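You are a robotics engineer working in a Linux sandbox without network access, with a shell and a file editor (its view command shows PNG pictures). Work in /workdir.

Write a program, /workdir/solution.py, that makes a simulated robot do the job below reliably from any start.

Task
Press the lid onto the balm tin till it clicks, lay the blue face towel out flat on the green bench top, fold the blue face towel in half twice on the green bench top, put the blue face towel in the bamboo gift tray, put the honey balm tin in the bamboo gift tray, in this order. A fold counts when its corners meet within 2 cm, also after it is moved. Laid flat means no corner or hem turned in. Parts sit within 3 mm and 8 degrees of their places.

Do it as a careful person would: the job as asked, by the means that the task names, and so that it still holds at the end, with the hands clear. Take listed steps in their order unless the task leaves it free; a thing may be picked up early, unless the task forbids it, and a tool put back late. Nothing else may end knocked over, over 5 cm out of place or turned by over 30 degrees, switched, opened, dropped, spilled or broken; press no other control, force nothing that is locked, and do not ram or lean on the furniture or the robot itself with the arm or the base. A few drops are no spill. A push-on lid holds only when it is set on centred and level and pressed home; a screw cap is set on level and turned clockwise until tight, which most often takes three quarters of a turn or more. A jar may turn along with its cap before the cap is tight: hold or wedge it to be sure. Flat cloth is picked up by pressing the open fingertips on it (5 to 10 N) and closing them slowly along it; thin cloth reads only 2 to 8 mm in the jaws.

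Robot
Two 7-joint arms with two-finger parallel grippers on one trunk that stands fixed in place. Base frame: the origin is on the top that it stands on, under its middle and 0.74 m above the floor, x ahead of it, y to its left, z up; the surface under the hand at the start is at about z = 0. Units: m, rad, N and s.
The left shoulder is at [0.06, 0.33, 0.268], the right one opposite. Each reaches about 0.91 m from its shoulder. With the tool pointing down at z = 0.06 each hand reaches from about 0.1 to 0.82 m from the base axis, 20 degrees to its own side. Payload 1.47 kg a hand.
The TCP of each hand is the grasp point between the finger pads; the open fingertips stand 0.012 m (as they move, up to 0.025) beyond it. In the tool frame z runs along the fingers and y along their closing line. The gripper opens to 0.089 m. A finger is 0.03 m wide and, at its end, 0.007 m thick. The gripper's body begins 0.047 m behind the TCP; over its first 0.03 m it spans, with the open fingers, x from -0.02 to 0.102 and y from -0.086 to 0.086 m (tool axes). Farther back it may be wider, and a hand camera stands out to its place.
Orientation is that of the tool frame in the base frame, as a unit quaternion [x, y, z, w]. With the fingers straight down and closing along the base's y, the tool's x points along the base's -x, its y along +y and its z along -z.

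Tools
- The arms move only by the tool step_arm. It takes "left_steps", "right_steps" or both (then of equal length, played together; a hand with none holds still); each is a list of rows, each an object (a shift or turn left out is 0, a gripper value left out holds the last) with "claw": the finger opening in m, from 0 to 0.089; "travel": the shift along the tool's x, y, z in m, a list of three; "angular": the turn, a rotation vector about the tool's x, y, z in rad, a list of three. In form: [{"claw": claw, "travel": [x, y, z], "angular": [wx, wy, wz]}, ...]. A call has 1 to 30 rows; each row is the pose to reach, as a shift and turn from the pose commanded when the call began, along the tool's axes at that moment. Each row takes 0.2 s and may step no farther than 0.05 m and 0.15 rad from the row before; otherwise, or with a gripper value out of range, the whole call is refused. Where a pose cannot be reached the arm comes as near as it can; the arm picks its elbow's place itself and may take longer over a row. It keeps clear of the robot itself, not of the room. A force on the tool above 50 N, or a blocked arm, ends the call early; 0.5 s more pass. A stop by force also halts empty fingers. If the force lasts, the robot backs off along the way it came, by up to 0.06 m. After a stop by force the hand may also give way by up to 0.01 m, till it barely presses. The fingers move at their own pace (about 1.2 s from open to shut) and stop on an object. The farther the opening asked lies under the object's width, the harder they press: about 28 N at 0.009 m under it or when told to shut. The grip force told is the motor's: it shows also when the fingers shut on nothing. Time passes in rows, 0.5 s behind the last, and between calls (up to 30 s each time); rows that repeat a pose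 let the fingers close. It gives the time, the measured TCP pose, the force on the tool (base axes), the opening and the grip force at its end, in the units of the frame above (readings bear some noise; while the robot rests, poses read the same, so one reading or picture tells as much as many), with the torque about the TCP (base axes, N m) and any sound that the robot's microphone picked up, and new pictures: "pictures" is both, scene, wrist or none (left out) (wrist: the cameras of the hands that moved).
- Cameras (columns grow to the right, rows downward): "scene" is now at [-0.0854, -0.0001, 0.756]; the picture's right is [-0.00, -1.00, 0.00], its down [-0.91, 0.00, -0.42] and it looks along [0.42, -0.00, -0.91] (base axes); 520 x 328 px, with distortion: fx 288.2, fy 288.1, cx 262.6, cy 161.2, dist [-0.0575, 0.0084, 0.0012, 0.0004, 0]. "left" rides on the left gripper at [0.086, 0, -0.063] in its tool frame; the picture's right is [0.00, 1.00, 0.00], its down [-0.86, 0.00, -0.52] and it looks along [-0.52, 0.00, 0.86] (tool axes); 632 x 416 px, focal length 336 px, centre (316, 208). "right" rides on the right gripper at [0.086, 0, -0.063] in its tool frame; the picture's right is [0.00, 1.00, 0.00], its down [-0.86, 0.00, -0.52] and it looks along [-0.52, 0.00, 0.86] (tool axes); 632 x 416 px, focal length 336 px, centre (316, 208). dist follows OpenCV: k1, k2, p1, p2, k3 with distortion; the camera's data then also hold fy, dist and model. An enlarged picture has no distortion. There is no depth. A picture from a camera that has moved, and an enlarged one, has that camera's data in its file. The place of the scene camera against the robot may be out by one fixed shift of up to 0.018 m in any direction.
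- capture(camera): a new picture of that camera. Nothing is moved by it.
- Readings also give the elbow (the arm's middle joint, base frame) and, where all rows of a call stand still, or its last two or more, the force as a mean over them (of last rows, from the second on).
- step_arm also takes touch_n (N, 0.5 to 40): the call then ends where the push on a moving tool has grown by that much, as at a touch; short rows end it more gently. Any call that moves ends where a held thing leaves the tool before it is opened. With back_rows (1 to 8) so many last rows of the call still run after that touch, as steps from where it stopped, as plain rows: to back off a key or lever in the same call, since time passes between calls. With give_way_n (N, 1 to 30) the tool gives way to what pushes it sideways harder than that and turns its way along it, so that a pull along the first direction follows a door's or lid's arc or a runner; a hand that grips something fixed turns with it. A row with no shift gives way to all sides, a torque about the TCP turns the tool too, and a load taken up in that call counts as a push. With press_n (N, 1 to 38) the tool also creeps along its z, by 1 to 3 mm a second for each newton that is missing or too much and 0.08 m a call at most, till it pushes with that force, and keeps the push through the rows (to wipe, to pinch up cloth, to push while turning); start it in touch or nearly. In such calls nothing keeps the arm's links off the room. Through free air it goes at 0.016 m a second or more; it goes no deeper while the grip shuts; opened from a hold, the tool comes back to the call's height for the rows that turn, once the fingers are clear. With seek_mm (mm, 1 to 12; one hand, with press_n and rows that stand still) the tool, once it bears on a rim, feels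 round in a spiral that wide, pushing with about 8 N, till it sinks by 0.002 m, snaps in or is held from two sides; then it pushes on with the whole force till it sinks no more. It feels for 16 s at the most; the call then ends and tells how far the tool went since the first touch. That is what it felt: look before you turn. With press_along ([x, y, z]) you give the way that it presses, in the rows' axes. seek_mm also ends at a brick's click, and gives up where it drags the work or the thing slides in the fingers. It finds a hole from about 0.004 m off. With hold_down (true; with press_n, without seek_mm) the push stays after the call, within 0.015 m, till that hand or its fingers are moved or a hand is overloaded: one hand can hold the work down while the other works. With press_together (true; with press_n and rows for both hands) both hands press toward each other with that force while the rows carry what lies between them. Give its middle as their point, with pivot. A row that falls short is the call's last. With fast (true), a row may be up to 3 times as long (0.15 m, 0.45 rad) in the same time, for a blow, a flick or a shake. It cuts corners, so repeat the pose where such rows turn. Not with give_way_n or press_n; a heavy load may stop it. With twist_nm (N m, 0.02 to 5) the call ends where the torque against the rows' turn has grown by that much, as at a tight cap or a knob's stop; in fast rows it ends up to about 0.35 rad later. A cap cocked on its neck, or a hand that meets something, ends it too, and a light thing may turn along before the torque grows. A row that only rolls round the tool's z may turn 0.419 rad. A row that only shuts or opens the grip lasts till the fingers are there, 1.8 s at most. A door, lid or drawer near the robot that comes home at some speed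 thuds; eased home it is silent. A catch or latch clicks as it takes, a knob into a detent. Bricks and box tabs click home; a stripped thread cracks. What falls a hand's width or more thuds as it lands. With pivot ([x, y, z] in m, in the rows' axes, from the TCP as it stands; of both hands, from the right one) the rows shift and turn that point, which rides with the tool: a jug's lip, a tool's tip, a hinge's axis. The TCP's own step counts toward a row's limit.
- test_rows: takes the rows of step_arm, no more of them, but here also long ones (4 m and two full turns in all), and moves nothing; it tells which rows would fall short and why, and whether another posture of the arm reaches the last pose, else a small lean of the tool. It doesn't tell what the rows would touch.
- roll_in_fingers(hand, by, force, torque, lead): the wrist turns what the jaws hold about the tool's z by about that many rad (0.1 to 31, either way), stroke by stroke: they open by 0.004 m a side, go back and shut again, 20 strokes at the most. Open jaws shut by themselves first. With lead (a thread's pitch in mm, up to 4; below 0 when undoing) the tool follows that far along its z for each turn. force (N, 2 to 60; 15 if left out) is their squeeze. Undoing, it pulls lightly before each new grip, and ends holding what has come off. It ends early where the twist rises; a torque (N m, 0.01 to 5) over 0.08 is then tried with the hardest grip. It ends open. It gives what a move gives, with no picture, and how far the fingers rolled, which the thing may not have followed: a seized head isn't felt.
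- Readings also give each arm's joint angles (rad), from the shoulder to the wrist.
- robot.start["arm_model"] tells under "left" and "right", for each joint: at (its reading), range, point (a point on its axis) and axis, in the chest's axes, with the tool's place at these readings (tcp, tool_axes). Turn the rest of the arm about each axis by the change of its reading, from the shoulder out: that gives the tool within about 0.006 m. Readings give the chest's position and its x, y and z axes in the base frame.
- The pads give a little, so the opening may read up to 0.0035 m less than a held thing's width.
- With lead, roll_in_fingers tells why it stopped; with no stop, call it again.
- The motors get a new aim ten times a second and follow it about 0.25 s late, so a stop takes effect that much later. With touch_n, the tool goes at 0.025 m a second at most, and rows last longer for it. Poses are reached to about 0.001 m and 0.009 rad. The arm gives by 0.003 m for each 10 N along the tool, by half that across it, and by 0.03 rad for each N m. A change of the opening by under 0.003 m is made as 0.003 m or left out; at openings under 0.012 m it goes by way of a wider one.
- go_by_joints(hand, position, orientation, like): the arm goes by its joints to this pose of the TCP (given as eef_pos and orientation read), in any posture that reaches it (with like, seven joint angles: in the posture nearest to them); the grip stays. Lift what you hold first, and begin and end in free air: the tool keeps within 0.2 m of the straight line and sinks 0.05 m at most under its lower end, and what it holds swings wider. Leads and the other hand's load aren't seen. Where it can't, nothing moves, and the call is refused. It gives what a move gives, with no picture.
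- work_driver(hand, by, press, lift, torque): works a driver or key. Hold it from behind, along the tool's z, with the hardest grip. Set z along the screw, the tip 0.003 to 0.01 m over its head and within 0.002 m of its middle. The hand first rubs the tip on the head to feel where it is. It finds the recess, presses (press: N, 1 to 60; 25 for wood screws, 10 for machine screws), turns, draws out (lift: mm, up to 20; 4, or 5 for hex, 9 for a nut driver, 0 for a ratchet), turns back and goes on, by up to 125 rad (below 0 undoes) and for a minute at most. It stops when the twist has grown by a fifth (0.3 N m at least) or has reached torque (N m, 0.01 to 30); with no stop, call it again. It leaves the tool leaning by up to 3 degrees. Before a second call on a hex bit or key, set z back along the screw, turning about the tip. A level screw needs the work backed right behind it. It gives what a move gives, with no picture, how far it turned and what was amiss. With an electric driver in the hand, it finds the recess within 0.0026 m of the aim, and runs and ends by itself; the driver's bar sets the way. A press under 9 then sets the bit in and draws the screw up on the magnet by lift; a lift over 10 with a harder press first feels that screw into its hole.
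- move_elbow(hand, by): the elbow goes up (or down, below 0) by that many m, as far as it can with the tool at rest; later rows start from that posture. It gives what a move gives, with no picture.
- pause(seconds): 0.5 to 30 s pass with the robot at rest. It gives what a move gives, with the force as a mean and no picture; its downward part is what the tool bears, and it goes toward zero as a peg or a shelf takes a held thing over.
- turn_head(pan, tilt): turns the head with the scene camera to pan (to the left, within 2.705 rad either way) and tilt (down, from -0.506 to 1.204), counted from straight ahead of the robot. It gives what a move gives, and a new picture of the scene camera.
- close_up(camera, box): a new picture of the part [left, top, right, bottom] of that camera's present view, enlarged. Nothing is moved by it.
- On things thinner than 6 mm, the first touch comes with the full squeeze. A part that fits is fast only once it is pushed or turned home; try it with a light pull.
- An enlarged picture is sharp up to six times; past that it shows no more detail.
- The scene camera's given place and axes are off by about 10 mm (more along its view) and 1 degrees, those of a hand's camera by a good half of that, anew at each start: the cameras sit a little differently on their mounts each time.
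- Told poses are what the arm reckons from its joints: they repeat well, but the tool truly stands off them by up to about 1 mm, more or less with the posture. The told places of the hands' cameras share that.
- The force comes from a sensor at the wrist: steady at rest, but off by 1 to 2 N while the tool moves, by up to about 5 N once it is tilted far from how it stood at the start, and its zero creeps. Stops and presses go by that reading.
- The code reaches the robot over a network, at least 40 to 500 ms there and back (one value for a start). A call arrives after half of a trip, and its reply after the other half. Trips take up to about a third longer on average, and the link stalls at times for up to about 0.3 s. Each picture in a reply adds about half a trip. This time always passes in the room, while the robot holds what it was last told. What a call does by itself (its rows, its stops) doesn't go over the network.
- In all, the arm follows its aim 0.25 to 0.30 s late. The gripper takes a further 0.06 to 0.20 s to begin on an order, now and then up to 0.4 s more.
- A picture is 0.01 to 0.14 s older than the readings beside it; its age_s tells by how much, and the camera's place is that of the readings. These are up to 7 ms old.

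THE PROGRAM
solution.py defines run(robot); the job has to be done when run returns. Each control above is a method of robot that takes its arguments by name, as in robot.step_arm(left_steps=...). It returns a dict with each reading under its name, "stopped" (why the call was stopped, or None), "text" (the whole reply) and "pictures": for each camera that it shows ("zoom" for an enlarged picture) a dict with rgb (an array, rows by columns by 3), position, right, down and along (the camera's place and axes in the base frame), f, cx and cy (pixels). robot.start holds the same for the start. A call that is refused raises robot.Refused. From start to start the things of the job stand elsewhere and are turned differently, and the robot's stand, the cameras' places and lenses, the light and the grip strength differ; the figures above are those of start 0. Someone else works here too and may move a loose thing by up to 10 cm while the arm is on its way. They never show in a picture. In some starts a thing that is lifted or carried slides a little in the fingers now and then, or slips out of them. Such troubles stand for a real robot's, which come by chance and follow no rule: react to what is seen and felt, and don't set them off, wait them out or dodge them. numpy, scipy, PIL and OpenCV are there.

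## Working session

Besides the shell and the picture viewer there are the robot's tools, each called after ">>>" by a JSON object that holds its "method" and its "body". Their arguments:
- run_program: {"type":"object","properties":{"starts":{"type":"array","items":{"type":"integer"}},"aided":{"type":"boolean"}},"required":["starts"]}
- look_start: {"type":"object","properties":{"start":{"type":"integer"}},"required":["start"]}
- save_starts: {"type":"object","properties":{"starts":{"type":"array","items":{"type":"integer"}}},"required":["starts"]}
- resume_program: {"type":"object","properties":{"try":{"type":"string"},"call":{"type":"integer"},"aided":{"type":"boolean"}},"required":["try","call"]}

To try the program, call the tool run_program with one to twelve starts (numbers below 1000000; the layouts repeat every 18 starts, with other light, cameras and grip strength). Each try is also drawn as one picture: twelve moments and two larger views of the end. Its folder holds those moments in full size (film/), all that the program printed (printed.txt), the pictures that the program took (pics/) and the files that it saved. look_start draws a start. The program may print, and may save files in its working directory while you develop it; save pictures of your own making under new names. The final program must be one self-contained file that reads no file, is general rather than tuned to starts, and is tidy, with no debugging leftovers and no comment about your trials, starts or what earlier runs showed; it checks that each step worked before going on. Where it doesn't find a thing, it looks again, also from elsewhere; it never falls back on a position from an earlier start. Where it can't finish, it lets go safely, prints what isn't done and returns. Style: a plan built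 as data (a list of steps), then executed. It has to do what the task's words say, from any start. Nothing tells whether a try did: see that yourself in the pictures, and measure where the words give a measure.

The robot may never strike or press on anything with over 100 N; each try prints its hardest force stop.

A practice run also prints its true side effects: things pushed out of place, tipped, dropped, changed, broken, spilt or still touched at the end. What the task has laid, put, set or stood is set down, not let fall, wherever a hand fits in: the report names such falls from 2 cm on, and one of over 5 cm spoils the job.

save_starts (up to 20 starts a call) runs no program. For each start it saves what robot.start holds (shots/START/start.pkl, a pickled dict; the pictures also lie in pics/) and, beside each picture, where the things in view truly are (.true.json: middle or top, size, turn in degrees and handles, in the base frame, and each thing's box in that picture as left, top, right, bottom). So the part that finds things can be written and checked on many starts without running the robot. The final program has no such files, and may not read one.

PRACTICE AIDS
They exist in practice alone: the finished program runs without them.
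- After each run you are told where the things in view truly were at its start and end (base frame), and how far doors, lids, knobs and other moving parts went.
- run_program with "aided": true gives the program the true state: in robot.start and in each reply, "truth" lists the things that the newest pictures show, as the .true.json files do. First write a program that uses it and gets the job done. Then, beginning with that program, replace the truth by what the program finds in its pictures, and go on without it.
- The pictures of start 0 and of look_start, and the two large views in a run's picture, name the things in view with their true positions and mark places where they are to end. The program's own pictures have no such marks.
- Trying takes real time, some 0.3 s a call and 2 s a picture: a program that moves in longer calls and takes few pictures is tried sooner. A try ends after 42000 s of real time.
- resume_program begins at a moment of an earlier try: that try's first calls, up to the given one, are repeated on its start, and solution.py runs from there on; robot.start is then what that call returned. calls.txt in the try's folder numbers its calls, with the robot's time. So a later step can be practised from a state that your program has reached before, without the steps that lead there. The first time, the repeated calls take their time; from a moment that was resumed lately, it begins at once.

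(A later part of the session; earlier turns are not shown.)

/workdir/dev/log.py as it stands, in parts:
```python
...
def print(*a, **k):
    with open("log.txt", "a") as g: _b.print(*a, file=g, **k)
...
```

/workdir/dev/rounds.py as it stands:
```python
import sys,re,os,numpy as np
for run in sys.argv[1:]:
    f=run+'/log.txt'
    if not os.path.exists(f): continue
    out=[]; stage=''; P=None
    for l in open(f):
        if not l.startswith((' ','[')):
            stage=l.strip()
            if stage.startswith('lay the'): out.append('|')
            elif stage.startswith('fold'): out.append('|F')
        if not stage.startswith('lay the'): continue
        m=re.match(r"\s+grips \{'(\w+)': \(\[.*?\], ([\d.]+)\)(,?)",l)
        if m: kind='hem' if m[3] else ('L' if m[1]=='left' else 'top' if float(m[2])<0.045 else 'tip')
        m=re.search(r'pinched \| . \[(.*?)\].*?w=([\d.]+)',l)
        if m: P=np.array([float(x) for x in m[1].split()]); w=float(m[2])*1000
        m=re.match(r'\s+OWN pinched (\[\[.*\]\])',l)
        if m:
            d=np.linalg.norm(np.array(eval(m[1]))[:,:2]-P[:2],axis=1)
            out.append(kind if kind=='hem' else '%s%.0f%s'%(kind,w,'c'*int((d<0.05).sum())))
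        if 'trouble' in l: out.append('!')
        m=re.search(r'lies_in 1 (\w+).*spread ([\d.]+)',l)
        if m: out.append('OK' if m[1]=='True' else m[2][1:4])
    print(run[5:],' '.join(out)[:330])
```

```bash
cd /workdir && python3 dev/rounds.py runs/065_*; cat dev/hooks.py | head -80; ls runs/065_start175/ ; ls runs/065_start175/pics | wc -l; cat dev/at.py dev/tile.py
```

```text
065_start162 | tip8c L6c .54 | hem .73 | hem .73 | hem .52 | tip7c L5 .62 | hem OK |F |F | L5 .31 | tip5c L5c .56 | hem OK |F |F
065_start165 | tip7c L6c .52 | hem OK |F |F
065_start168 | tip7c L5c .42 | hem .97 | hem OK |F |F
065_start169 | tip5c L6c .45 | hem OK |F |F | L4 .40 | tip5c L6c .56 | hem OK |F | top5c L8c .54 | hem .99 | hem OK |F |F | L5 .34 | tip6c L8c .53
065_start170 | tip12 L6c .43 | hem .42 | tip4c L7c .50 | tip8c L6c .41 | hem .79 | hem .83 | hem OK |F |F
065_start171 | tip8c L7c .43 | hem OK |F |F | L10 .21 | tip7c L5c .59 | hem .99 | hem OK |F |F | L4 .35 | tip6c L6c .57 | hem OK |F
065_start173 | tip6c L5c .45 | hem OK |F |F
065_start174 | tip7c L6c .43 | hem .97 | hem OK |F |F | L12 .17 | top8 L9c .26 | tip9c L6c .54 | hem .98 | hem OK |F |F
065_start175 | tip7c L5c .59 | hem .74 | hem .73 | hem .74 | top3c L6c .58 | hem .93 | hem .94 | hem .94 | hem .97 | tip7c L6c .52
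065_start176 | tip7c L6c .42 | hem OK |F |F | L13 .19 | top5c L8c .35 | hem .36 | tip9c L4c .58 | hem OK |F |F | L4 .31 | tip7c L4c .59 | hem .99
065_start177 | tip7c L6c .50 | hem OK |F |F
065_start178 | tip7c L7c .43 | hem OK |F |F | L5 .33 | tip8c L7c .57 | hem .99 | hem OK |F |F | L5 .27 | tip7c L7c .56 | tip7c L6c .56 | hem OK |F


# ================= development hooks =================
TIN, LID, TW = "honey balm tin", "balm tin lid", "blue face towel"
L = None
def next_job():
    import fcntl
    with open("/workdir/dev/queue.txt", "r+") as f:
        lines = f.read().strip().split("\n"); f.seek(0); f.truncate(); f.write("\n".join(lines[1:]) + "\n")
    print("JOB", lines[0]); return eval(lines[0] or "{}")
def offsets(tag=""):
    if TW not in L.truths: return
    t = L.truths[TW]; o = np.array(t["own_corners"]); d = o[:, None] - o[None]
    print("   OWN", tag, t["own_corners"], "open", t["lies_open"], "top", t["top_z"], "max h %.0f 3d %.0f" % (1000 * np.linalg.norm(d[..., :2], axis=-1).max(), 1000 * np.linalg.norm(d, axis=-1).max()))
def hook(cls, name, before=None, after=None):
    old = getattr(cls, name)
    def new(self, *a, **k):
        if before: before(self, *a, **k)
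        out = old(self, *a, **k)
        if after: after(self, out, *a, **k)
        return out
    setattr(cls, name, new)
def snap(tag, w, hands):
    if len(hands) == 1 and globals().get("SNAP"): L.capture(camera=list(hands)[0])
    L.capture(camera="scene"); L.show(tag, w.rig, *hands); offsets(tag)
def _sides(w):
    q, m = w.cloth.quad(); return f"quad {q.ravel()} sides {np.linalg.norm(np.roll(q, -1, 0) - q, axis=1)} stray {m:.4f} spread {w.cloth.spread:.3f}"
hook(Towel, "pinch", before=lambda w, g, *a: print("   grips", {h: (np.round(v[0], 3).tolist(), v[1]) for h, v in g.items()}), after=lambda w, o, g, *a: snap("pinched", w, g))
hook(Towel, "release", before=lambda w, *h, **k: snap("releasing", w, h))
hook(Towel, "sight", after=lambda w, o, h, c, *a: (print("   sight", h, c.place, "->", o.place, np.round(np.degrees([angle(e) for e in o.edges]))), L.show("", w.rig, h), offsets("sight")))
hook(Towel, "lies_in", after=lambda w, o, n, *a: (L.show(f"lies_in {n} {o} " + _sides(w), w.rig), offsets(f"lies{n}")))
hook(Towel, "packed", after=lambda w, o: (L.show(f"packed {o}", w.rig), offsets("packed")))
hook(Cloth, "edge_along", after=lambda c, o, a, b: print("   hem", a, b, "%.3f edge %.3f" % (gap(a, b), o)))
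hook(Tin, "sight", after=lambda t, o, k, *a: L.show(f"sight {k} {o['place']} {o['slope']}", t.rig, things=[LID if k == "lid" else TIN]) if L.truths else print("   sight", k, o["place"], o["slope"]))
hook(Bench, "survey", after=lambda b, o: print("   walls", b.rig.walls, "tray", b.tray.middle, b.tray.size, np.degrees(angle(b.tray.length)) - 90, "zone", b.zone()))
def wire(robot):
    global L
    L = Logged(robot); rig = Rig(L); plan = make_plan(rig)
    return rig, plan, plan[0].do.__self__, plan[1].do.__self__, plan[5].do.__self__
def finish(undone):
    L.capture(camera="scene"); offsets("end"); print("UNDONE", [s.name for s in undone], "real %.0f" % (_time.time() - L.t0))
    o = np.array(L.truths[TW]["own_corners"]) if TW in L.truths else np.zeros((4, 3)); d = o[:, None] - o[None]
    _b.print("undone", len(undone), "spread %.0f/%.0f" % (1000 * np.linalg.norm(d[..., :2], axis=-1).max(), 1000 * np.linalg.norm(d, axis=-1).max()), "alarms", L.alarms[:3], "real %.0f" % (_time.time() - L.t0))
def _rows_before(rig, rows, *a, **k): rig._q0 = {h: rig.joints(h).tolist() for h in rows}
def _log_rows(old):
    def new(rig, rows, *a, **k):
        _rows_before(rig, rows)
        try: return old(rig, rows, *a, **k)
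        finally:
            with open("rows.jsonl", "a") as g: g.write(_json.dumps({"n": L.n, "touch": "touch_n" in k, "q0": rig._q0, "q1": {h: rig.joints(h).tolist() for h in rows}, "rows": {h: np.round(v, 4).tolist() for h, v in rows.items()}}) + "\n")
    return new
Rig.step = _log_rows(Rig.step)
calls.txt
film
film.png
log.txt
pics
printed.txt
rows.jsonl
solution.py
state.jsonl
truth.jsonl
144
#!/usr/bin/env python3
"""at.py run n... : picture files of the calls numbered n in log.txt"""
import sys,json,glob,os,numpy as np
def files(run):
    T=[json.loads(l) for l in open(run+'/truth.jsonl')]
    P=[f for f in sorted(glob.glob(run+'/pics/*.png'),key=lambda f:int(os.path.basename(f).split('_')[0])) if not os.path.basename(f).startswith('000') and os.path.exists(f[:-4]+'.json')]
    out={};i=0
    for t in T:
        for cam,pos in t['cams'].items():
            for j in range(i,len(P)):
                if P[j].endswith(cam+'.png') and np.abs(np.array(json.load(open(P[j][:-4]+'.json'))['position'])-pos).max()<1e-6:
                    out[t['n']]=(P[j],t); i=j+1; break
    return out
if __name__=='__main__':
    F=files(sys.argv[1])
    for n in sys.argv[2:]:
        print(F[max(k for k in F if k<=int(n))][0],end=' ')
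#!/usr/bin/env python3
"""tile.py out cols files..."""
import sys, cv2, numpy as np, os
out, cols = sys.argv[1], int(sys.argv[2])
W = int(os.environ.get("W", 632)); H = int(W * 416 / 632)
ims = []
for f in sys.argv[3:]:
    im = cv2.imread(f)
    s = min(W / im.shape[1], H / im.shape[0])
    im = cv2.resize(im, None, fx=s, fy=s, interpolation=cv2.INTER_AREA if s < 1 else cv2.INTER_CUBIC)
    c = np.zeros((H, W, 3), np.uint8); c[:im.shape[0], :im.shape[1]] = im[:H, :W]
    parts = f.split("/")
    cv2.putText(c, (parts[1][:16] + " " if len(parts) > 2 else "") + os.path.basename(f)[:-4], (4, 14), 0, 0.45, (0, 0, 255), 1)
    ims.append(c)
while len(ims) % cols: ims.append(np.zeros((H, W, 3), np.uint8))
cv2.imwrite(out, np.vstack([np.hstack(ims[i:i + cols]) for i in range(0, len(ims), cols)]))
```

```bash
cd /workdir && cut -c1-220 runs/065_start175/log.txt | grep -v "OWN\|gbj\|go_by" | sed -n 1,200p
```

```text
JOB dict()
find the bench's edges and the tray
   walls [ 0.69  -0.691] tray [0.447 0.199] [0.215 0.338] 0.49271029233932495 zone [ 0.58  -0.045]
stand the tin on the bench
[20] t=45.4 real=45 sight tin [0.228 0.121 0.029] [ 0.006 -0.018]
      honey balm tin [0.226, 0.119, 0.022] tilt 0
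[35] t=76.8 real=84 sight tin [0.313 0.447 0.02 ] [0.011 0.002]
      honey balm tin [0.315, 0.447, 0.013] tilt 0
set the lid on the tin
[37] t=81.1 real=89 sight lid [0.139 0.223 0.012] [-0.001  0.012]
      balm tin lid [0.139, 0.221, 0.006] tilt 0
[55] t=119.6 real=140 sight lid [0.317 0.447 0.032] [0.022 0.011]
      balm tin lid [0.316, 0.446, 0.024] tilt 0
press the lid till it clicks
[57] t=122.6 real=143 sight lid [0.317 0.447 0.032] [0.021 0.003]
      balm tin lid [0.316, 0.446, 0.024] tilt 0
   [62] step_arm  ['heard: snap']
[65] t=136.1 real=160 sight lid [0.317 0.447 0.031] [ 0.03  -0.009]
      balm tin lid [0.315, 0.446, 0.022] tilt 0
set the tin out of the towel's way
lay the towel out flat
   sight right [ 0.264 -0.39 ] -> [ 0.265 -0.389] [-63.  40.]
[72] t=148.4 real=172  | r [ 0.299 -0.395  0.085 -0.166  0.004  0.004] F[0.0, 0.6, 0.2] w=0.0799 g=0.0
   grips {'right': ([0.299, -0.396, 0.0, -0.205, 0.0, -0.0], 0.08)}
[77] t=158.3 real=215 pinched | r [ 0.299 -0.397  0.001 -0.208  0.    -0.   ] F[-3.4, 1.0, 11.2] w=0.0068 g=23.4
   sight left [ 0.418 -0.161] -> [ 0.42  -0.163] [-171.  -77.]
[87] t=183.0 real=415  | l [ 0.398 -0.19   0.084 -2.174  0.002  0.001] F[0.3, -0.2, 0.1] w=0.0796 g=0.0
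   grips {'left': ([0.401, -0.192, 0.0, -2.168, -0.0, -0.0], 0.08)}
[93] t=193.7 real=510 pinched | l [ 0.401 -0.194  0.003 -2.17  -0.001 -0.007] F[-1.0, -0.4, 6.5] w=0.0051 g=27.8
[97] t=205.9 real=630 releasing | l [ 0.534 -0.019  0.014 -1.574 -0.001 -0.004] F[-0.2, -0.9, 0.4] w=0.0048 g=28.4 | r [ 0.535 -0.481  0.014  1.569  0.     0.006] F[0.0, 1.5, 0.1] w=0.0068 g=23.1
[102] t=217.3 real=661 lies_in 1 False quad [ 0.357 -0.173  0.598  0.019  0.604 -0.379  0.579 -0.566] sides [0.308 0.398 0.188 0.451] stray 0.0776 spread 0.599
lay the towel out flat
   hem [ 0.581 -0.003] [ 0.607 -0.468] 0.465 edge 0.018
   hem [ 0.348 -0.181] [ 0.534 -0.501] 0.370 edge 0.031
   hem [ 0.348 -0.181] [ 0.607 -0.468] 0.386 edge 0.024
   sight left [ 0.348 -0.181] -> [ 0.345 -0.18 ] [-52.  37.]
[104] t=223.6 real=668  | l [ 0.365 -0.195  0.085 -0.835  0.063  0.053] F[-0.1, -0.1, 0.1] w=0.0377 g=0.1
   sight right [ 0.607 -0.468] -> [ 0.605 -0.463] [  91. -148.]
[105] t=223.6 real=669  | r [ 0.581 -0.426  0.08  -0.84   0.145 -0.261] F[0.0, 0.1, 0.1] w=0.0384 g=0.1
   grips {'left': ([0.367, -0.188, 0.0, -0.828, 0.068, 0.054], 0.038), 'right': ([0.592, -0.443, 0.0, -0.828, 0.133, -0.241], 0.038)}
[110] t=232.7 real=733 pinched | l [ 0.369 -0.189  0.003 -0.826  0.079  0.051] F[1.9, 0.8, 6.9] w=0.0051 g=17.4 | r [ 0.594 -0.439  0.009 -0.823  0.136 -0.235] F[-0.1, 1.6, 7.1] w=0.0105 g=25.3
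[114] t=245.8 real=875 releasing | l [ 0.561 -0.056  0.02  -1.571  0.004  0.001] F[0.0, -0.9, -0.2] w=0.0051 g=16.9 | r [ 0.56  -0.443  0.017 -1.571 -0.001  0.001] F[-0.3, 1.0, 0.4] w=0.0082 g=18.5
[119] t=258.6 real=913 lies_in 1 False quad [ 0.304 -0.104  0.588 -0.044  0.576 -0.442  0.394 -0.471] sides [0.29  0.398 0.185 0.378] stray 0.0437 spread 0.742
lay the towel out flat
   hem [ 0.587 -0.041] [ 0.453 -0.477] 0.456 edge 0.055
   hem [ 0.587 -0.041] [ 0.569 -0.462] 0.422 edge 0.025
   hem [ 0.309 -0.1  ] [ 0.453 -0.477] 0.403 edge 0.009
   hem [ 0.309 -0.1  ] [ 0.569 -0.462] 0.446 edge 0.010
   sight left [ 0.587 -0.041] -> [ 0.581 -0.029] [-160.  -88.]
[121] t=265.1 real=920  | l [ 0.583 -0.061  0.083 -1.606 -0.088  0.002] F[-0.5, 0.3, 0.0] w=0.0377 g=0.0
   sight right [ 0.569 -0.462] -> [ 0.558 -0.469] [ 77. 156.]
[122] t=265.1 real=921  | r [ 0.563 -0.443  0.085  1.528 -0.089 -0.008] F[-0.1, 0.2, 0.1] w=0.0381 g=0.0
   grips {'left': ([0.569, -0.05, 0.0, -1.621, -0.087, -0.004], 0.038), 'right': ([0.551, -0.447, 0.0, 1.52, -0.085, 0.019], 0.038)}
[127] t=277.4 real=1013 pinched | l [ 0.572 -0.051  0.003 -1.622 -0.078 -0.008] F[-0.2, 1.7, 7.1] w=0.0061 g=11.3 | r [ 0.552 -0.448  0.004  1.517 -0.079  0.022] F[-0.7, 0.5, 6.4] w=0.0085 g=25.6
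[131] t=288.4 real=1113 releasing | l [ 0.561 -0.054  0.018 -1.565 -0.     0.006] F[-0.5, -0.2, 0.0] w=0.0044 g=6.4 | r [ 0.562 -0.441  0.019  1.577  0.004  0.004] F[-0.5, 0.5, -0.1] w=0.0068 g=21.9
[136] t=299.9 real=1143 lies_in 1 False quad [ 0.306 -0.105  0.577 -0.051  0.578 -0.462  0.369 -0.433] sides [0.277 0.411 0.21  0.334] stray 0.0185 spread 0.739
lay the towel out flat
   hem [ 0.586 -0.046] [ 0.57  -0.463] 0.417 edge 0.020
   hem [ 0.307 -0.102] [ 0.57  -0.463] 0.448 edge 0.010
   sight left [ 0.586 -0.046] -> [ 0.58  -0.038] [-145.  -91.]
[138] t=306.3 real=1150  | l [ 0.58  -0.066  0.084 -1.605 -0.088  0.01 ] F[-0.1, 0.0, 0.1] w=0.0381 g=0.1
   sight right [ 0.57  -0.463] -> [ 0.564 -0.467] [ 80. 148.]
[139] t=306.3 real=1151  | r [ 0.568 -0.443  0.085  1.535 -0.087  0.01 ] F[-0.2, 0.5, 0.1] w=0.0377 g=0.0
   grips {'left': ([0.563, -0.069, 0.0, -1.607, -0.0, -0.0], 0.065), 'right': ([0.556, -0.445, 0.0, 1.535, -0.086, 0.014], 0.038)}
[144] t=319.2 real=1238 pinched | l [ 0.563 -0.072  0.003 -1.613  0.001 -0.007] F[-2.0, -0.2, 6.9] w=0.0061 g=10.1 | r [ 0.557 -0.445  0.003  1.535 -0.077  0.02 ] F[-1.8, 0.8, 7.2] w=0.0071 g=18.9
[148] t=330.2 real=1323 releasing | l [ 0.561 -0.058  0.018 -1.577 -0.001 -0.004] F[-0.2, -0.5, 0.1] w=0.0048 g=28.1 | r [ 0.56  -0.444  0.017  1.568 -0.    -0.003] F[-0.6, 1.1, 0.1] w=0.0068 g=18.8
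[153] t=341.4 real=1344 lies_in 1 False quad [ 0.334 -0.08   0.591 -0.047  0.587 -0.452  0.385 -0.454] sides [0.259 0.406 0.203 0.378] stray 0.0219 spread 0.744
lay the towel out flat
   sight right [ 0.584 -0.033] -> [ 0.589 -0.044] [-171.  -89.]
[155] t=346.4 real=1349  | r [ 0.564 -0.096  0.085  1.247  0.004  0.001] F[-0.4, 0.4, 0.0] w=0.0401 g=0.0
   grips {'right': ([0.547, -0.094, 0.0, 0.872, 0.0, 0.0], 0.04)}
[160] t=358.7 real=1399 pinched | r [ 0.549 -0.095  0.006  0.874  0.01   0.002] F[0.6, -1.1, 7.3] w=0.0031 g=8.1
   sight left [ 0.406 -0.129] -> [ 0.408 -0.13 ] [-141.  -45.]
[166] t=379.2 real=1471  | l [ 0.405 -0.163  0.085 -1.608  0.     0.003] F[-0.4, 0.0, 0.1] w=0.0796 g=0.1
   grips {'left': ([0.406, -0.165, 0.0, -1.622, -0.0, -0.0], 0.08)}
[171] t=392.3 real=1530 pinched | l [ 0.407 -0.167  0.003 -1.63   0.003 -0.009] F[-0.5, -0.8, 6.9] w=0.0061 g=12.1
[176] t=406.2 real=1609 releasing | l [ 0.535 -0.021  0.015 -1.571  0.     0.003] F[-0.4, -1.5, 0.0] w=0.0048 g=28.2 | r [ 0.535 -0.477  0.015 -1.568  0.001  0.001] F[-0.4, 1.6, 0.3] w=0.0027 g=7.7
[182] t=419.9 real=1630 lies_in 1 False quad [ 0.391 -0.167  0.583 -0.019  0.55  -0.554  0.368 -0.354] sides [0.243 0.536 0.27  0.188] stray 0.0386 spread 0.586
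lay the towel out flat
   hem [ 0.584 -0.022] [ 0.329 -0.323] 0.394 edge 0.011
   hem [ 0.353 -0.192] [ 0.536 -0.53 ] 0.384 edge 0.061
   sight left [ 0.353 -0.192] -> [ 0.351 -0.191] [-53.  35.]
[189] t=432.4 real=1642  | l [ 0.369 -0.206  0.085 -1.076  0.068  0.051] F[-0.4, 0.0, 0.5] w=0.0381 g=0.1
   sight right [ 0.536 -0.53 ] -> [ 0.534 -0.535] [ 67. 131.]
[190] t=432.4 real=1643  | r [ 0.529 -0.496  0.084 -1.075  0.002  0.003] F[-0.1, 0.3, -0.1] w=0.0649 g=0.1
   grips {'left': ([0.373, -0.2, 0.0, -1.082, 0.07, 0.052], 0.038), 'right': ([0.529, -0.5, 0.0, -1.082, 0.0, -0.0], 0.065)}
[195] t=445.0 real=1698 pinched | l [ 0.375 -0.201  0.003 -1.076  0.073  0.045] F[1.5, 0.3, 7.5] w=0.0061 g=7.6 | r [ 0.531 -0.5    0.005 -1.078  0.002  0.008] F[0.4, 1.3, 6.9] w=0.0071 g=25.3
[199] t=456.2 real=1757 releasing | l [ 0.56  -0.078  0.018 -1.571 -0.001 -0.001] F[-0.6, -0.2, -0.1] w=0.0044 g=27.3 | r [ 0.562 -0.421  0.02  -1.571  0.007  0.001] F[-0.7, 1.0, 0.0] w=0.0068 g=24.7
[204] t=467.7 real=1775 lies_in 1 False quad [ 0.282 -0.053  0.587 -0.057  0.593 -0.421  0.321 -0.465] sides [0.304 0.364 0.276 0.414] stray 0.0470 spread 0.931
lay the towel out flat
   hem [ 0.592 -0.057] [ 0.603 -0.467] 0.409 edge 0.026
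   hem [ 0.296 -0.053] [ 0.339 -0.467] 0.417 edge 0.025
   sight left [ 0.592 -0.057] -> [ 0.591 -0.057] [178. -91.]
[206] t=474.0 real=1780  | l [ 0.586 -0.077  0.082 -1.55  -0.084  0.009] F[0.0, 0.2, -0.1] w=0.0381 g=0.1
   sight right [ 0.603 -0.467] -> [ 0.595 -0.475] [ 98. 131.]
[207] t=474.0 real=1781  | r [ 0.584 -0.436  0.085  1.599 -0.001 -0.001] F[-0.7, 0.6, -0.1] w=0.0649 g=0.0
   grips {'left': ([0.578, -0.076, 0.0, -1.56, -0.087, 0.002], 0.038), 'right': ([0.58, -0.443, 0.0, 1.581, -0.0, 0.0], 0.065)}
[212] t=486.6 real=1820 pinched | l [ 0.58  -0.078  0.004 -1.561 -0.082 -0.003] F[0.3, -0.3, 7.3] w=0.0061 g=12.6 | r [ 0.581 -0.444  0.002  1.582  0.001  0.007] F[-2.0, -0.1, 7.5] w=0.0041 g=27.8
[216] t=498.2 real=1871 releasing | l [ 0.561 -0.058  0.018 -1.578  0.     0.003] F[-0.1, -0.3, 0.2] w=0.0041 g=7.0 | r [ 0.561 -0.442  0.018  1.574  0.001  0.004] F[-0.7, 0.8, 0.0] w=0.0041 g=28.3
[221] t=509.9 real=1888 lies_in 1 False quad [ 0.276 -0.045  0.579 -0.041  0.583 -0.421  0.31  -0.459] sides [0.303 0.38  0.276 0.415] stray 0.0349 spread 0.949
lay the towel out flat
   hem [ 0.583 -0.041] [ 0.595 -0.454] 0.413 edge 0.026
   hem [ 0.288 -0.045] [ 0.323 -0.46 ] 0.417 edge 0.023
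   sight left [ 0.583 -0.041] -> [ 0.583 -0.039] [-179.  -91.]
[223] t=516.3 real=1894  | l [ 0.581 -0.06   0.083 -1.537 -0.089  0.006] F[-0.2, 0.0, -0.1] w=0.0384 g=0.1
   sight right [ 0.595 -0.454] -> [ 0.589 -0.461] [105. 127.]
[224] t=516.3 real=1894  | r [ 0.576 -0.425  0.084  1.599 -0.001  0.001] F[-0.5, 0.3, -0.2] w=0.0653 g=0.1
   grips {'left': ([0.57, -0.059, 0.0, -1.557, -0.087, 0.002], 0.038), 'right': ([0.573, -0.43, 0.0, 1.585, -0.0, 0.0], 0.065)}
[229] t=525.6 real=1924 pinched | l [ 0.572 -0.06   0.005 -1.558 -0.085 -0.003] F[-1.8, 0.9, 7.8] w=0.0041 g=27.6 | r [ 0.575 -0.43   0.004  1.582 -0.     0.003] F[-1.9, 0.8, 7.5] w=0.0048 g=27.8
[233] t=536.9 real=1975 releasing | l [ 0.56  -0.061  0.018 -1.571  0.003  0.   ] F[-0.4, -0.7, 0.4] w=0.0031 g=28.1 | r [ 0.561 -0.439  0.019  1.568  0.004  0.001] F[-0.8, 1.1, 0.1] w=0.0044 g=27.6
[238] t=548.5 real=1991 lies_in 1 False quad [ 0.28  -0.058  0.577 -0.04   0.602 -0.425  0.334 -0.469] sides [0.298 0.386 0.272 0.415] stray 0.0259 spread 0.942
lay the towel out flat
   hem [ 0.586 -0.039] [ 0.616 -0.447] 0.409 edge 0.026
   hem [ 0.289 -0.057] [ 0.346 -0.472] 0.419 edge 0.023
   sight left [ 0.586 -0.039] -> [ 0.584 -0.039] [-177.  -91.]
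[240] t=554.9 real=1997  | l [ 0.58  -0.06   0.087 -1.494 -0.086  0.001] F[-0.1, 0.1, 0.5] w=0.0377 g=0.1
   sight right [ 0.616 -0.447] -> [ 0.609 -0.456] [114. 135.]
[241] t=554.9 real=1997  | r [ 0.591 -0.423  0.085  1.643  0.     0.   ] F[-0.6, 0.5, 0.2] w=0.0649 g=0.1
   grips {'left': ([0.572, -0.058, 0.0, -1.512, -0.087, 0.002], 0.038), 'right': ([0.589, -0.427, 0.0, 1.63, -0.0, 0.0], 0.065)}
[246] t=564.0 real=2025 pinched | l [ 0.574 -0.06   0.006 -1.513 -0.083 -0.007] F[-0.7, 0.4, 7.5] w=0.0041 g=27.6 | r [ 0.59  -0.427  0.003  1.627 -0.002  0.004] F[-2.5, 0.5, 6.4] w=0.0048 g=28.2
[250] t=575.9 real=2081 releasing | l [ 0.56  -0.059  0.017 -1.577  0.     0.   ] F[-0.3, -0.6, 0.0] w=0.0031 g=27.9 | r [ 0.561 -0.44   0.018  1.568  0.003  0.003] F[-0.9, 0.7, 0.1] w=0.0048 g=27.4
[255] t=587.5 real=2100 lies_in 1 False quad [ 0.281 -0.062  0.576 -0.039  0.618 -0.437  0.338 -0.473] sides [0.296 0.4   0.282 0.414] stray 0.0126 spread 0.972
lay the towel out flat
   sight right [ 0.29  -0.062] -> [ 0.289 -0.063] [-88.   5.]
[258] t=593.5 real=2105  | r [ 0.315 -0.085  0.086 -0.749  0.003  0.001] F[-1.0, 0.3, 0.4] w=0.0799 g=0.1
   grips {'right': ([0.315, -0.086, 0.0, -0.731, 0.0, -0.0], 0.08)}
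[263] t=606.4 real=2145 pinched | r [ 0.316 -0.086  0.003 -0.73   0.008 -0.007] F[-0.6, -0.1, 7.5] w=0.0068 g=11.7
   sight left [ 0.421 -0.116] -> [ 0.423 -0.116] [-145.  -57.]
[272] t=630.8 real=2236  | l [ 0.414 -0.149  0.084 -1.761 -0.002 -0.001] F[0.0, 0.0, -0.1] w=0.0799 g=0.1
   grips {'left': ([0.416, -0.151, 0.0, -1.765, -0.0, -0.0], 0.08)}
[277] t=640.5 real=2280 pinched | l [ 0.416 -0.153  0.003 -1.771  0.008 -0.006] F[-0.2, -0.3, 7.0] w=0.0061 g=18.1
[281] t=651.9 real=2337 releasing | l [ 0.536 -0.015  0.015 -1.565  0.004  0.004] F[-0.1, -0.8, -0.2] w=0.0048 g=27.9 | r [ 0.534 -0.483  0.013  1.568 -0.001  0.001] F[-0.9, 0.9, 0.5] w=0.0048 g=28.0
[286] t=663.5 real=2355 lies_in 1 False quad [ 0.383 -0.147  0.557 -0.003  0.563 -0.514  0.397 -0.339] sides [0.226 0.511 0.241 0.193] stray 0.0328 spread 0.520
UNDONE ['lay the towel out flat', 'fold the towel in half', 'fold the towel in half again', 'put the towel in the tray', 'put the tin in the tray', 'take the hands clear'] real 2355
```

```bash
cd /workdir && W=480 python3 dev/tile.py v/a.png 4 $(python3 dev/at.py runs/065_start175 102 119 136 153 182 204 221 238 255 286)  $(python3 dev/at.py runs/065_start175 207 224); grep -n "OWN lies1" runs/065_start175/log.txt | cut -c1-200; grep -n "lies_in 1" runs/065_start162/log.txt | cut -c1-60
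```

```text
48:   OWN lies1 [[0.346, -0.182, 0.008], [0.58, -0.006, 0.003], [0.436, -0.345, 0.003], [0.533, -0.504, 0.003]] open 0.6 top 0.028 max h 500 3d 500
65:   OWN lies1 [[0.58, -0.041, 0.021], [0.307, -0.101, 0.01], [0.451, -0.478, 0.003], [0.487, -0.439, 0.009]] open 0.73 top 0.032 max h 456 3d 456
83:   OWN lies1 [[0.579, -0.048, 0.027], [0.305, -0.102, 0.009], [0.442, -0.429, 0.003], [0.495, -0.443, 0.007]] open 0.73 top 0.034 max h 405 3d 406
99:   OWN lies1 [[0.563, -0.043, 0.033], [0.336, -0.077, 0.01], [0.436, -0.444, 0.003], [0.506, -0.444, 0.006]] open 0.73 top 0.033 max h 421 3d 422
118:   OWN lies1 [[0.533, -0.534, 0.003], [0.33, -0.321, 0.004], [0.583, -0.019, 0.01], [0.352, -0.193, 0.006]] open 0.59 top 0.022 max h 517 3d 517
139:   OWN lies1 [[0.595, -0.46, 0.025], [0.337, -0.465, 0.004], [0.293, -0.052, 0.003], [0.59, -0.059, 0.009]] open 0.93 top 0.033 max h 508 3d 508
155:   OWN lies1 [[0.591, -0.447, 0.023], [0.322, -0.459, 0.004], [0.285, -0.044, 0.003], [0.582, -0.043, 0.007]] open 0.94 top 0.031 max h 506 3d 506
171:   OWN lies1 [[0.612, -0.439, 0.024], [0.343, -0.47, 0.004], [0.288, -0.057, 0.003], [0.584, -0.042, 0.007]] open 0.93 top 0.033 max h 501 3d 501
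187:   OWN lies1 [[0.628, -0.438, 0.009], [0.345, -0.475, 0.004], [0.287, -0.061, 0.003], [0.584, -0.043, 0.007]] open 0.97 top 0.016 max h 508 3d 508
208:   OWN lies1 [[0.576, 0.0, 0.012], [0.354, -0.169, 0.019], [0.56, -0.506, 0.011], [0.359, -0.305, 0.007]] open 0.53 top 0.03 max h 506 3d 506
44:[94] t=185.0 real=551 lies_in 1 False quad [ 0.388 -0.08 
62:[112] t=223.2 real=751 lies_in 1 False quad [ 0.299 -0.02
80:[129] t=259.2 real=954 lies_in 1 False quad [ 0.329 -0.02
98:[146] t=295.1 real=1155 lies_in 1 False quad [ 0.349 -0.0
117:[180] t=372.5 real=1565 lies_in 1 False quad [ 0.31  -0.
136:[200] t=412.4 real=1680 lies_in 1 True quad [ 0.291  0.0
191:[262] t=523.8 real=2051 lies_in 1 False quad [0.398 0.36
199:[280] t=563.7 real=2168 lies_in 1 False quad [ 0.2    0.
218:[309] t=630.8 real=2409 lies_in 1 False quad [ 0.388 -0.
236:[328] t=675.4 real=2524 lies_in 1 True quad [ 0.326  0.0
```

View /workdir/v/a.png

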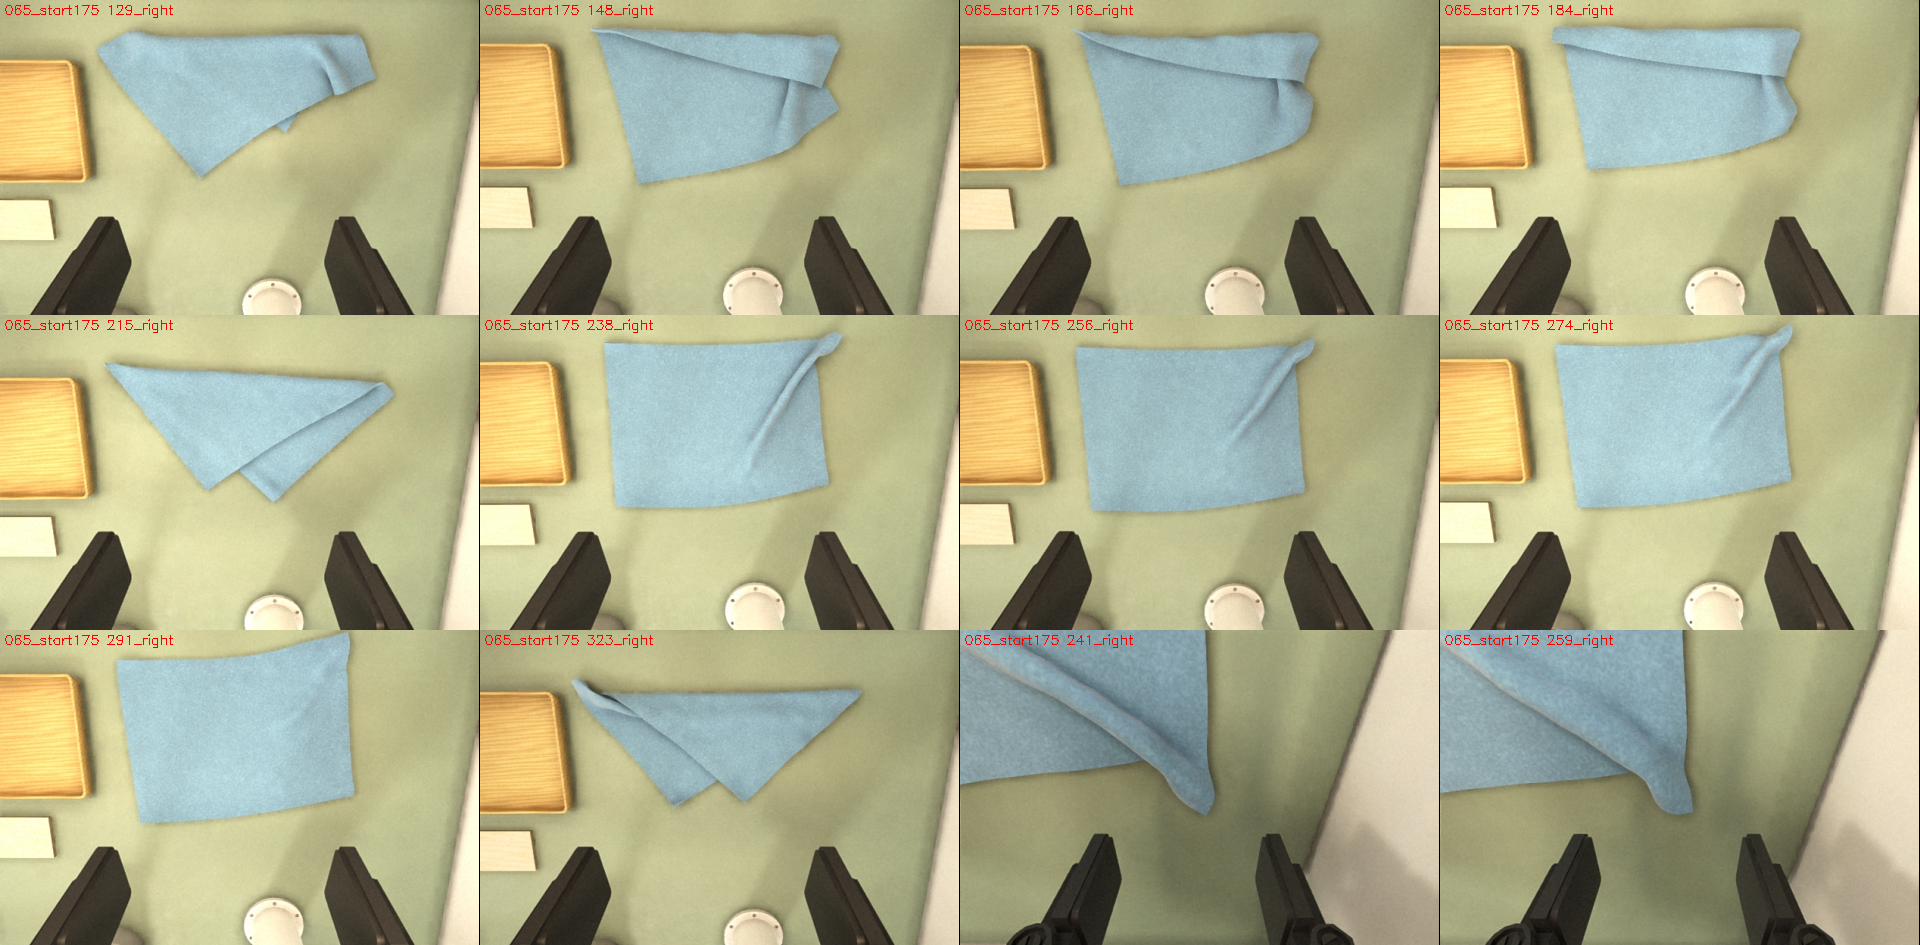

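```bash
cd /workdir && cat > dev/hems.py <<'EOF'
import sys,re,os,numpy as np
rows=[]
for run in sys.argv[1:]:
    f=run+'/log.txt'
    if not os.path.exists(f): continue
    stage=''; last=None; cur=None; prevkind=None
    for l in open(f):
        if not l.startswith((' ','[')): stage=l.strip()
        if stage.startswith('lay the'):
            m=re.match(r"\s+grips (\{.*\})",l)
            if m:
                g=eval(m[1].replace('np.float64',''))
                if len(g)==2: cur=('hem',np.mean([v[0][0] for v in g.values()]),[v[1] for v in g.values()])
                else: cur=('tip',)
        m=re.search(r'lies_in 1 (\w+).*spread ([\d.]+)',l)
        if m:
            s=float(m[2])
            if cur and cur[0]=='hem' and last is not None: rows.append((run[5:],prevkind,last,cur[1],cur[2],m[1],s))
            prevkind=cur[0] if cur else None; last=s; cur=None
for r in sorted(rows,key=lambda r:r[2]):
    if r[1]=='hem': print(r[0],'before %.2f x %.2f'%(r[2],r[3]),r[4],'->',r[5],r[6])
import collections
c=collections.Counter()
for r in rows:
    if r[1]=='tip': c[(sum(w>0.05 for w in r[4]), 'OK' if r[5]=='True' else '>.9' if r[6]>.9 else '>.7' if r[6]>.7 else 'bad')]+=1
print(sorted(c.items()))
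EOF
python3 dev/hems.py runs/05[0-9]_* runs/06[0-9]_*
```

```text
061_start134 before 0.37 x 0.50 [0.065, 0.065] -> False 0.435
061_start133 before 0.37 x 0.56 [0.065, 0.065] -> False 0.398
061_start133 before 0.40 x 0.57 [0.065, 0.065] -> False 0.432
061_start134 before 0.42 x 0.49 [0.065, 0.065] -> False 0.368
061_start152 before 0.43 x 0.48 [0.065, 0.065] -> False 0.429
061_start152 before 0.43 x 0.49 [0.065, 0.065] -> False 0.459
061_start133 before 0.43 x 0.59 [0.065, 0.038] -> False 0.497
061_start134 before 0.43 x 0.51 [0.065, 0.038] -> False 0.698
061_start152 before 0.46 x 0.48 [0.065, 0.065] -> False 0.461
061_start152 before 0.46 x 0.48 [0.065, 0.065] -> False 0.456
061_start152 before 0.46 x 0.48 [0.065, 0.065] -> False 0.448
061_start152 before 0.46 x 0.48 [0.065, 0.065] -> False 0.46
061_start129 before 0.49 x 0.46 [0.038, 0.038] -> False 0.716
061_start133 before 0.50 x 0.57 [0.065, 0.065] -> False 0.56
061_start133 before 0.56 x 0.48 [0.038, 0.038] -> False 0.974
061_start129 before 0.57 x 0.42 [0.038, 0.038] -> False 0.686
061_start134 before 0.70 x 0.39 [0.065, 0.038] -> False 0.992
065_start162 before 0.73 x 0.53 [0.065, 0.038] -> False 0.526
065_start162 before 0.74 x 0.56 [0.065, 0.065] -> False 0.732
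065_start175 before 0.74 x 0.56 [0.065, 0.038] -> False 0.744
065_start175 before 0.74 x 0.56 [0.038, 0.038] -> False 0.739
065_start170 before 0.80 x 0.29 [0.038, 0.038] -> False 0.839
065_start170 before 0.84 x 0.27 [0.038, 0.038] -> True 1.006
065_start175 before 0.93 x 0.58 [0.038, 0.065] -> False 0.949
065_start175 before 0.94 x 0.58 [0.038, 0.065] -> False 0.972
065_start175 before 0.95 x 0.57 [0.038, 0.065] -> False 0.942
065_start168 before 0.98 x 0.60 [0.038, 0.038] -> True 1.005
065_start174 before 0.98 x 0.29 [0.038, 0.038] -> True 1.008
065_start174 before 0.98 x 0.30 [0.038, 0.038] -> True 1.018
061_start140 before 0.98 x 0.29 [0.038, 0.038] -> False 1.001
061_start127 before 0.98 x 0.58 [0.038, 0.065] -> True 1.0
061_start134 before 0.99 x 0.26 [0.038, 0.038] -> True 1.012
065_start169 before 1.00 x 0.33 [0.038, 0.038] -> True 1.018
065_start171 before 1.00 x 0.33 [0.038, 0.038] -> True 1.017
065_start178 before 1.00 x 0.33 [0.038, 0.038] -> True 1.02
061_start139 before 1.00 x 0.32 [0.038, 0.038] -> True 1.01
061_start140 before 1.00 x 0.54 [0.038, 0.038] -> True 1.006
[((0, '>.7'), 2), ((0, 'OK'), 5), ((0, 'bad'), 2), ((1, '>.7'), 1), ((1, '>.9'), 11), ((1, 'OK'), 13), ((1, 'bad'), 2), ((2, 'bad'), 3)]
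```

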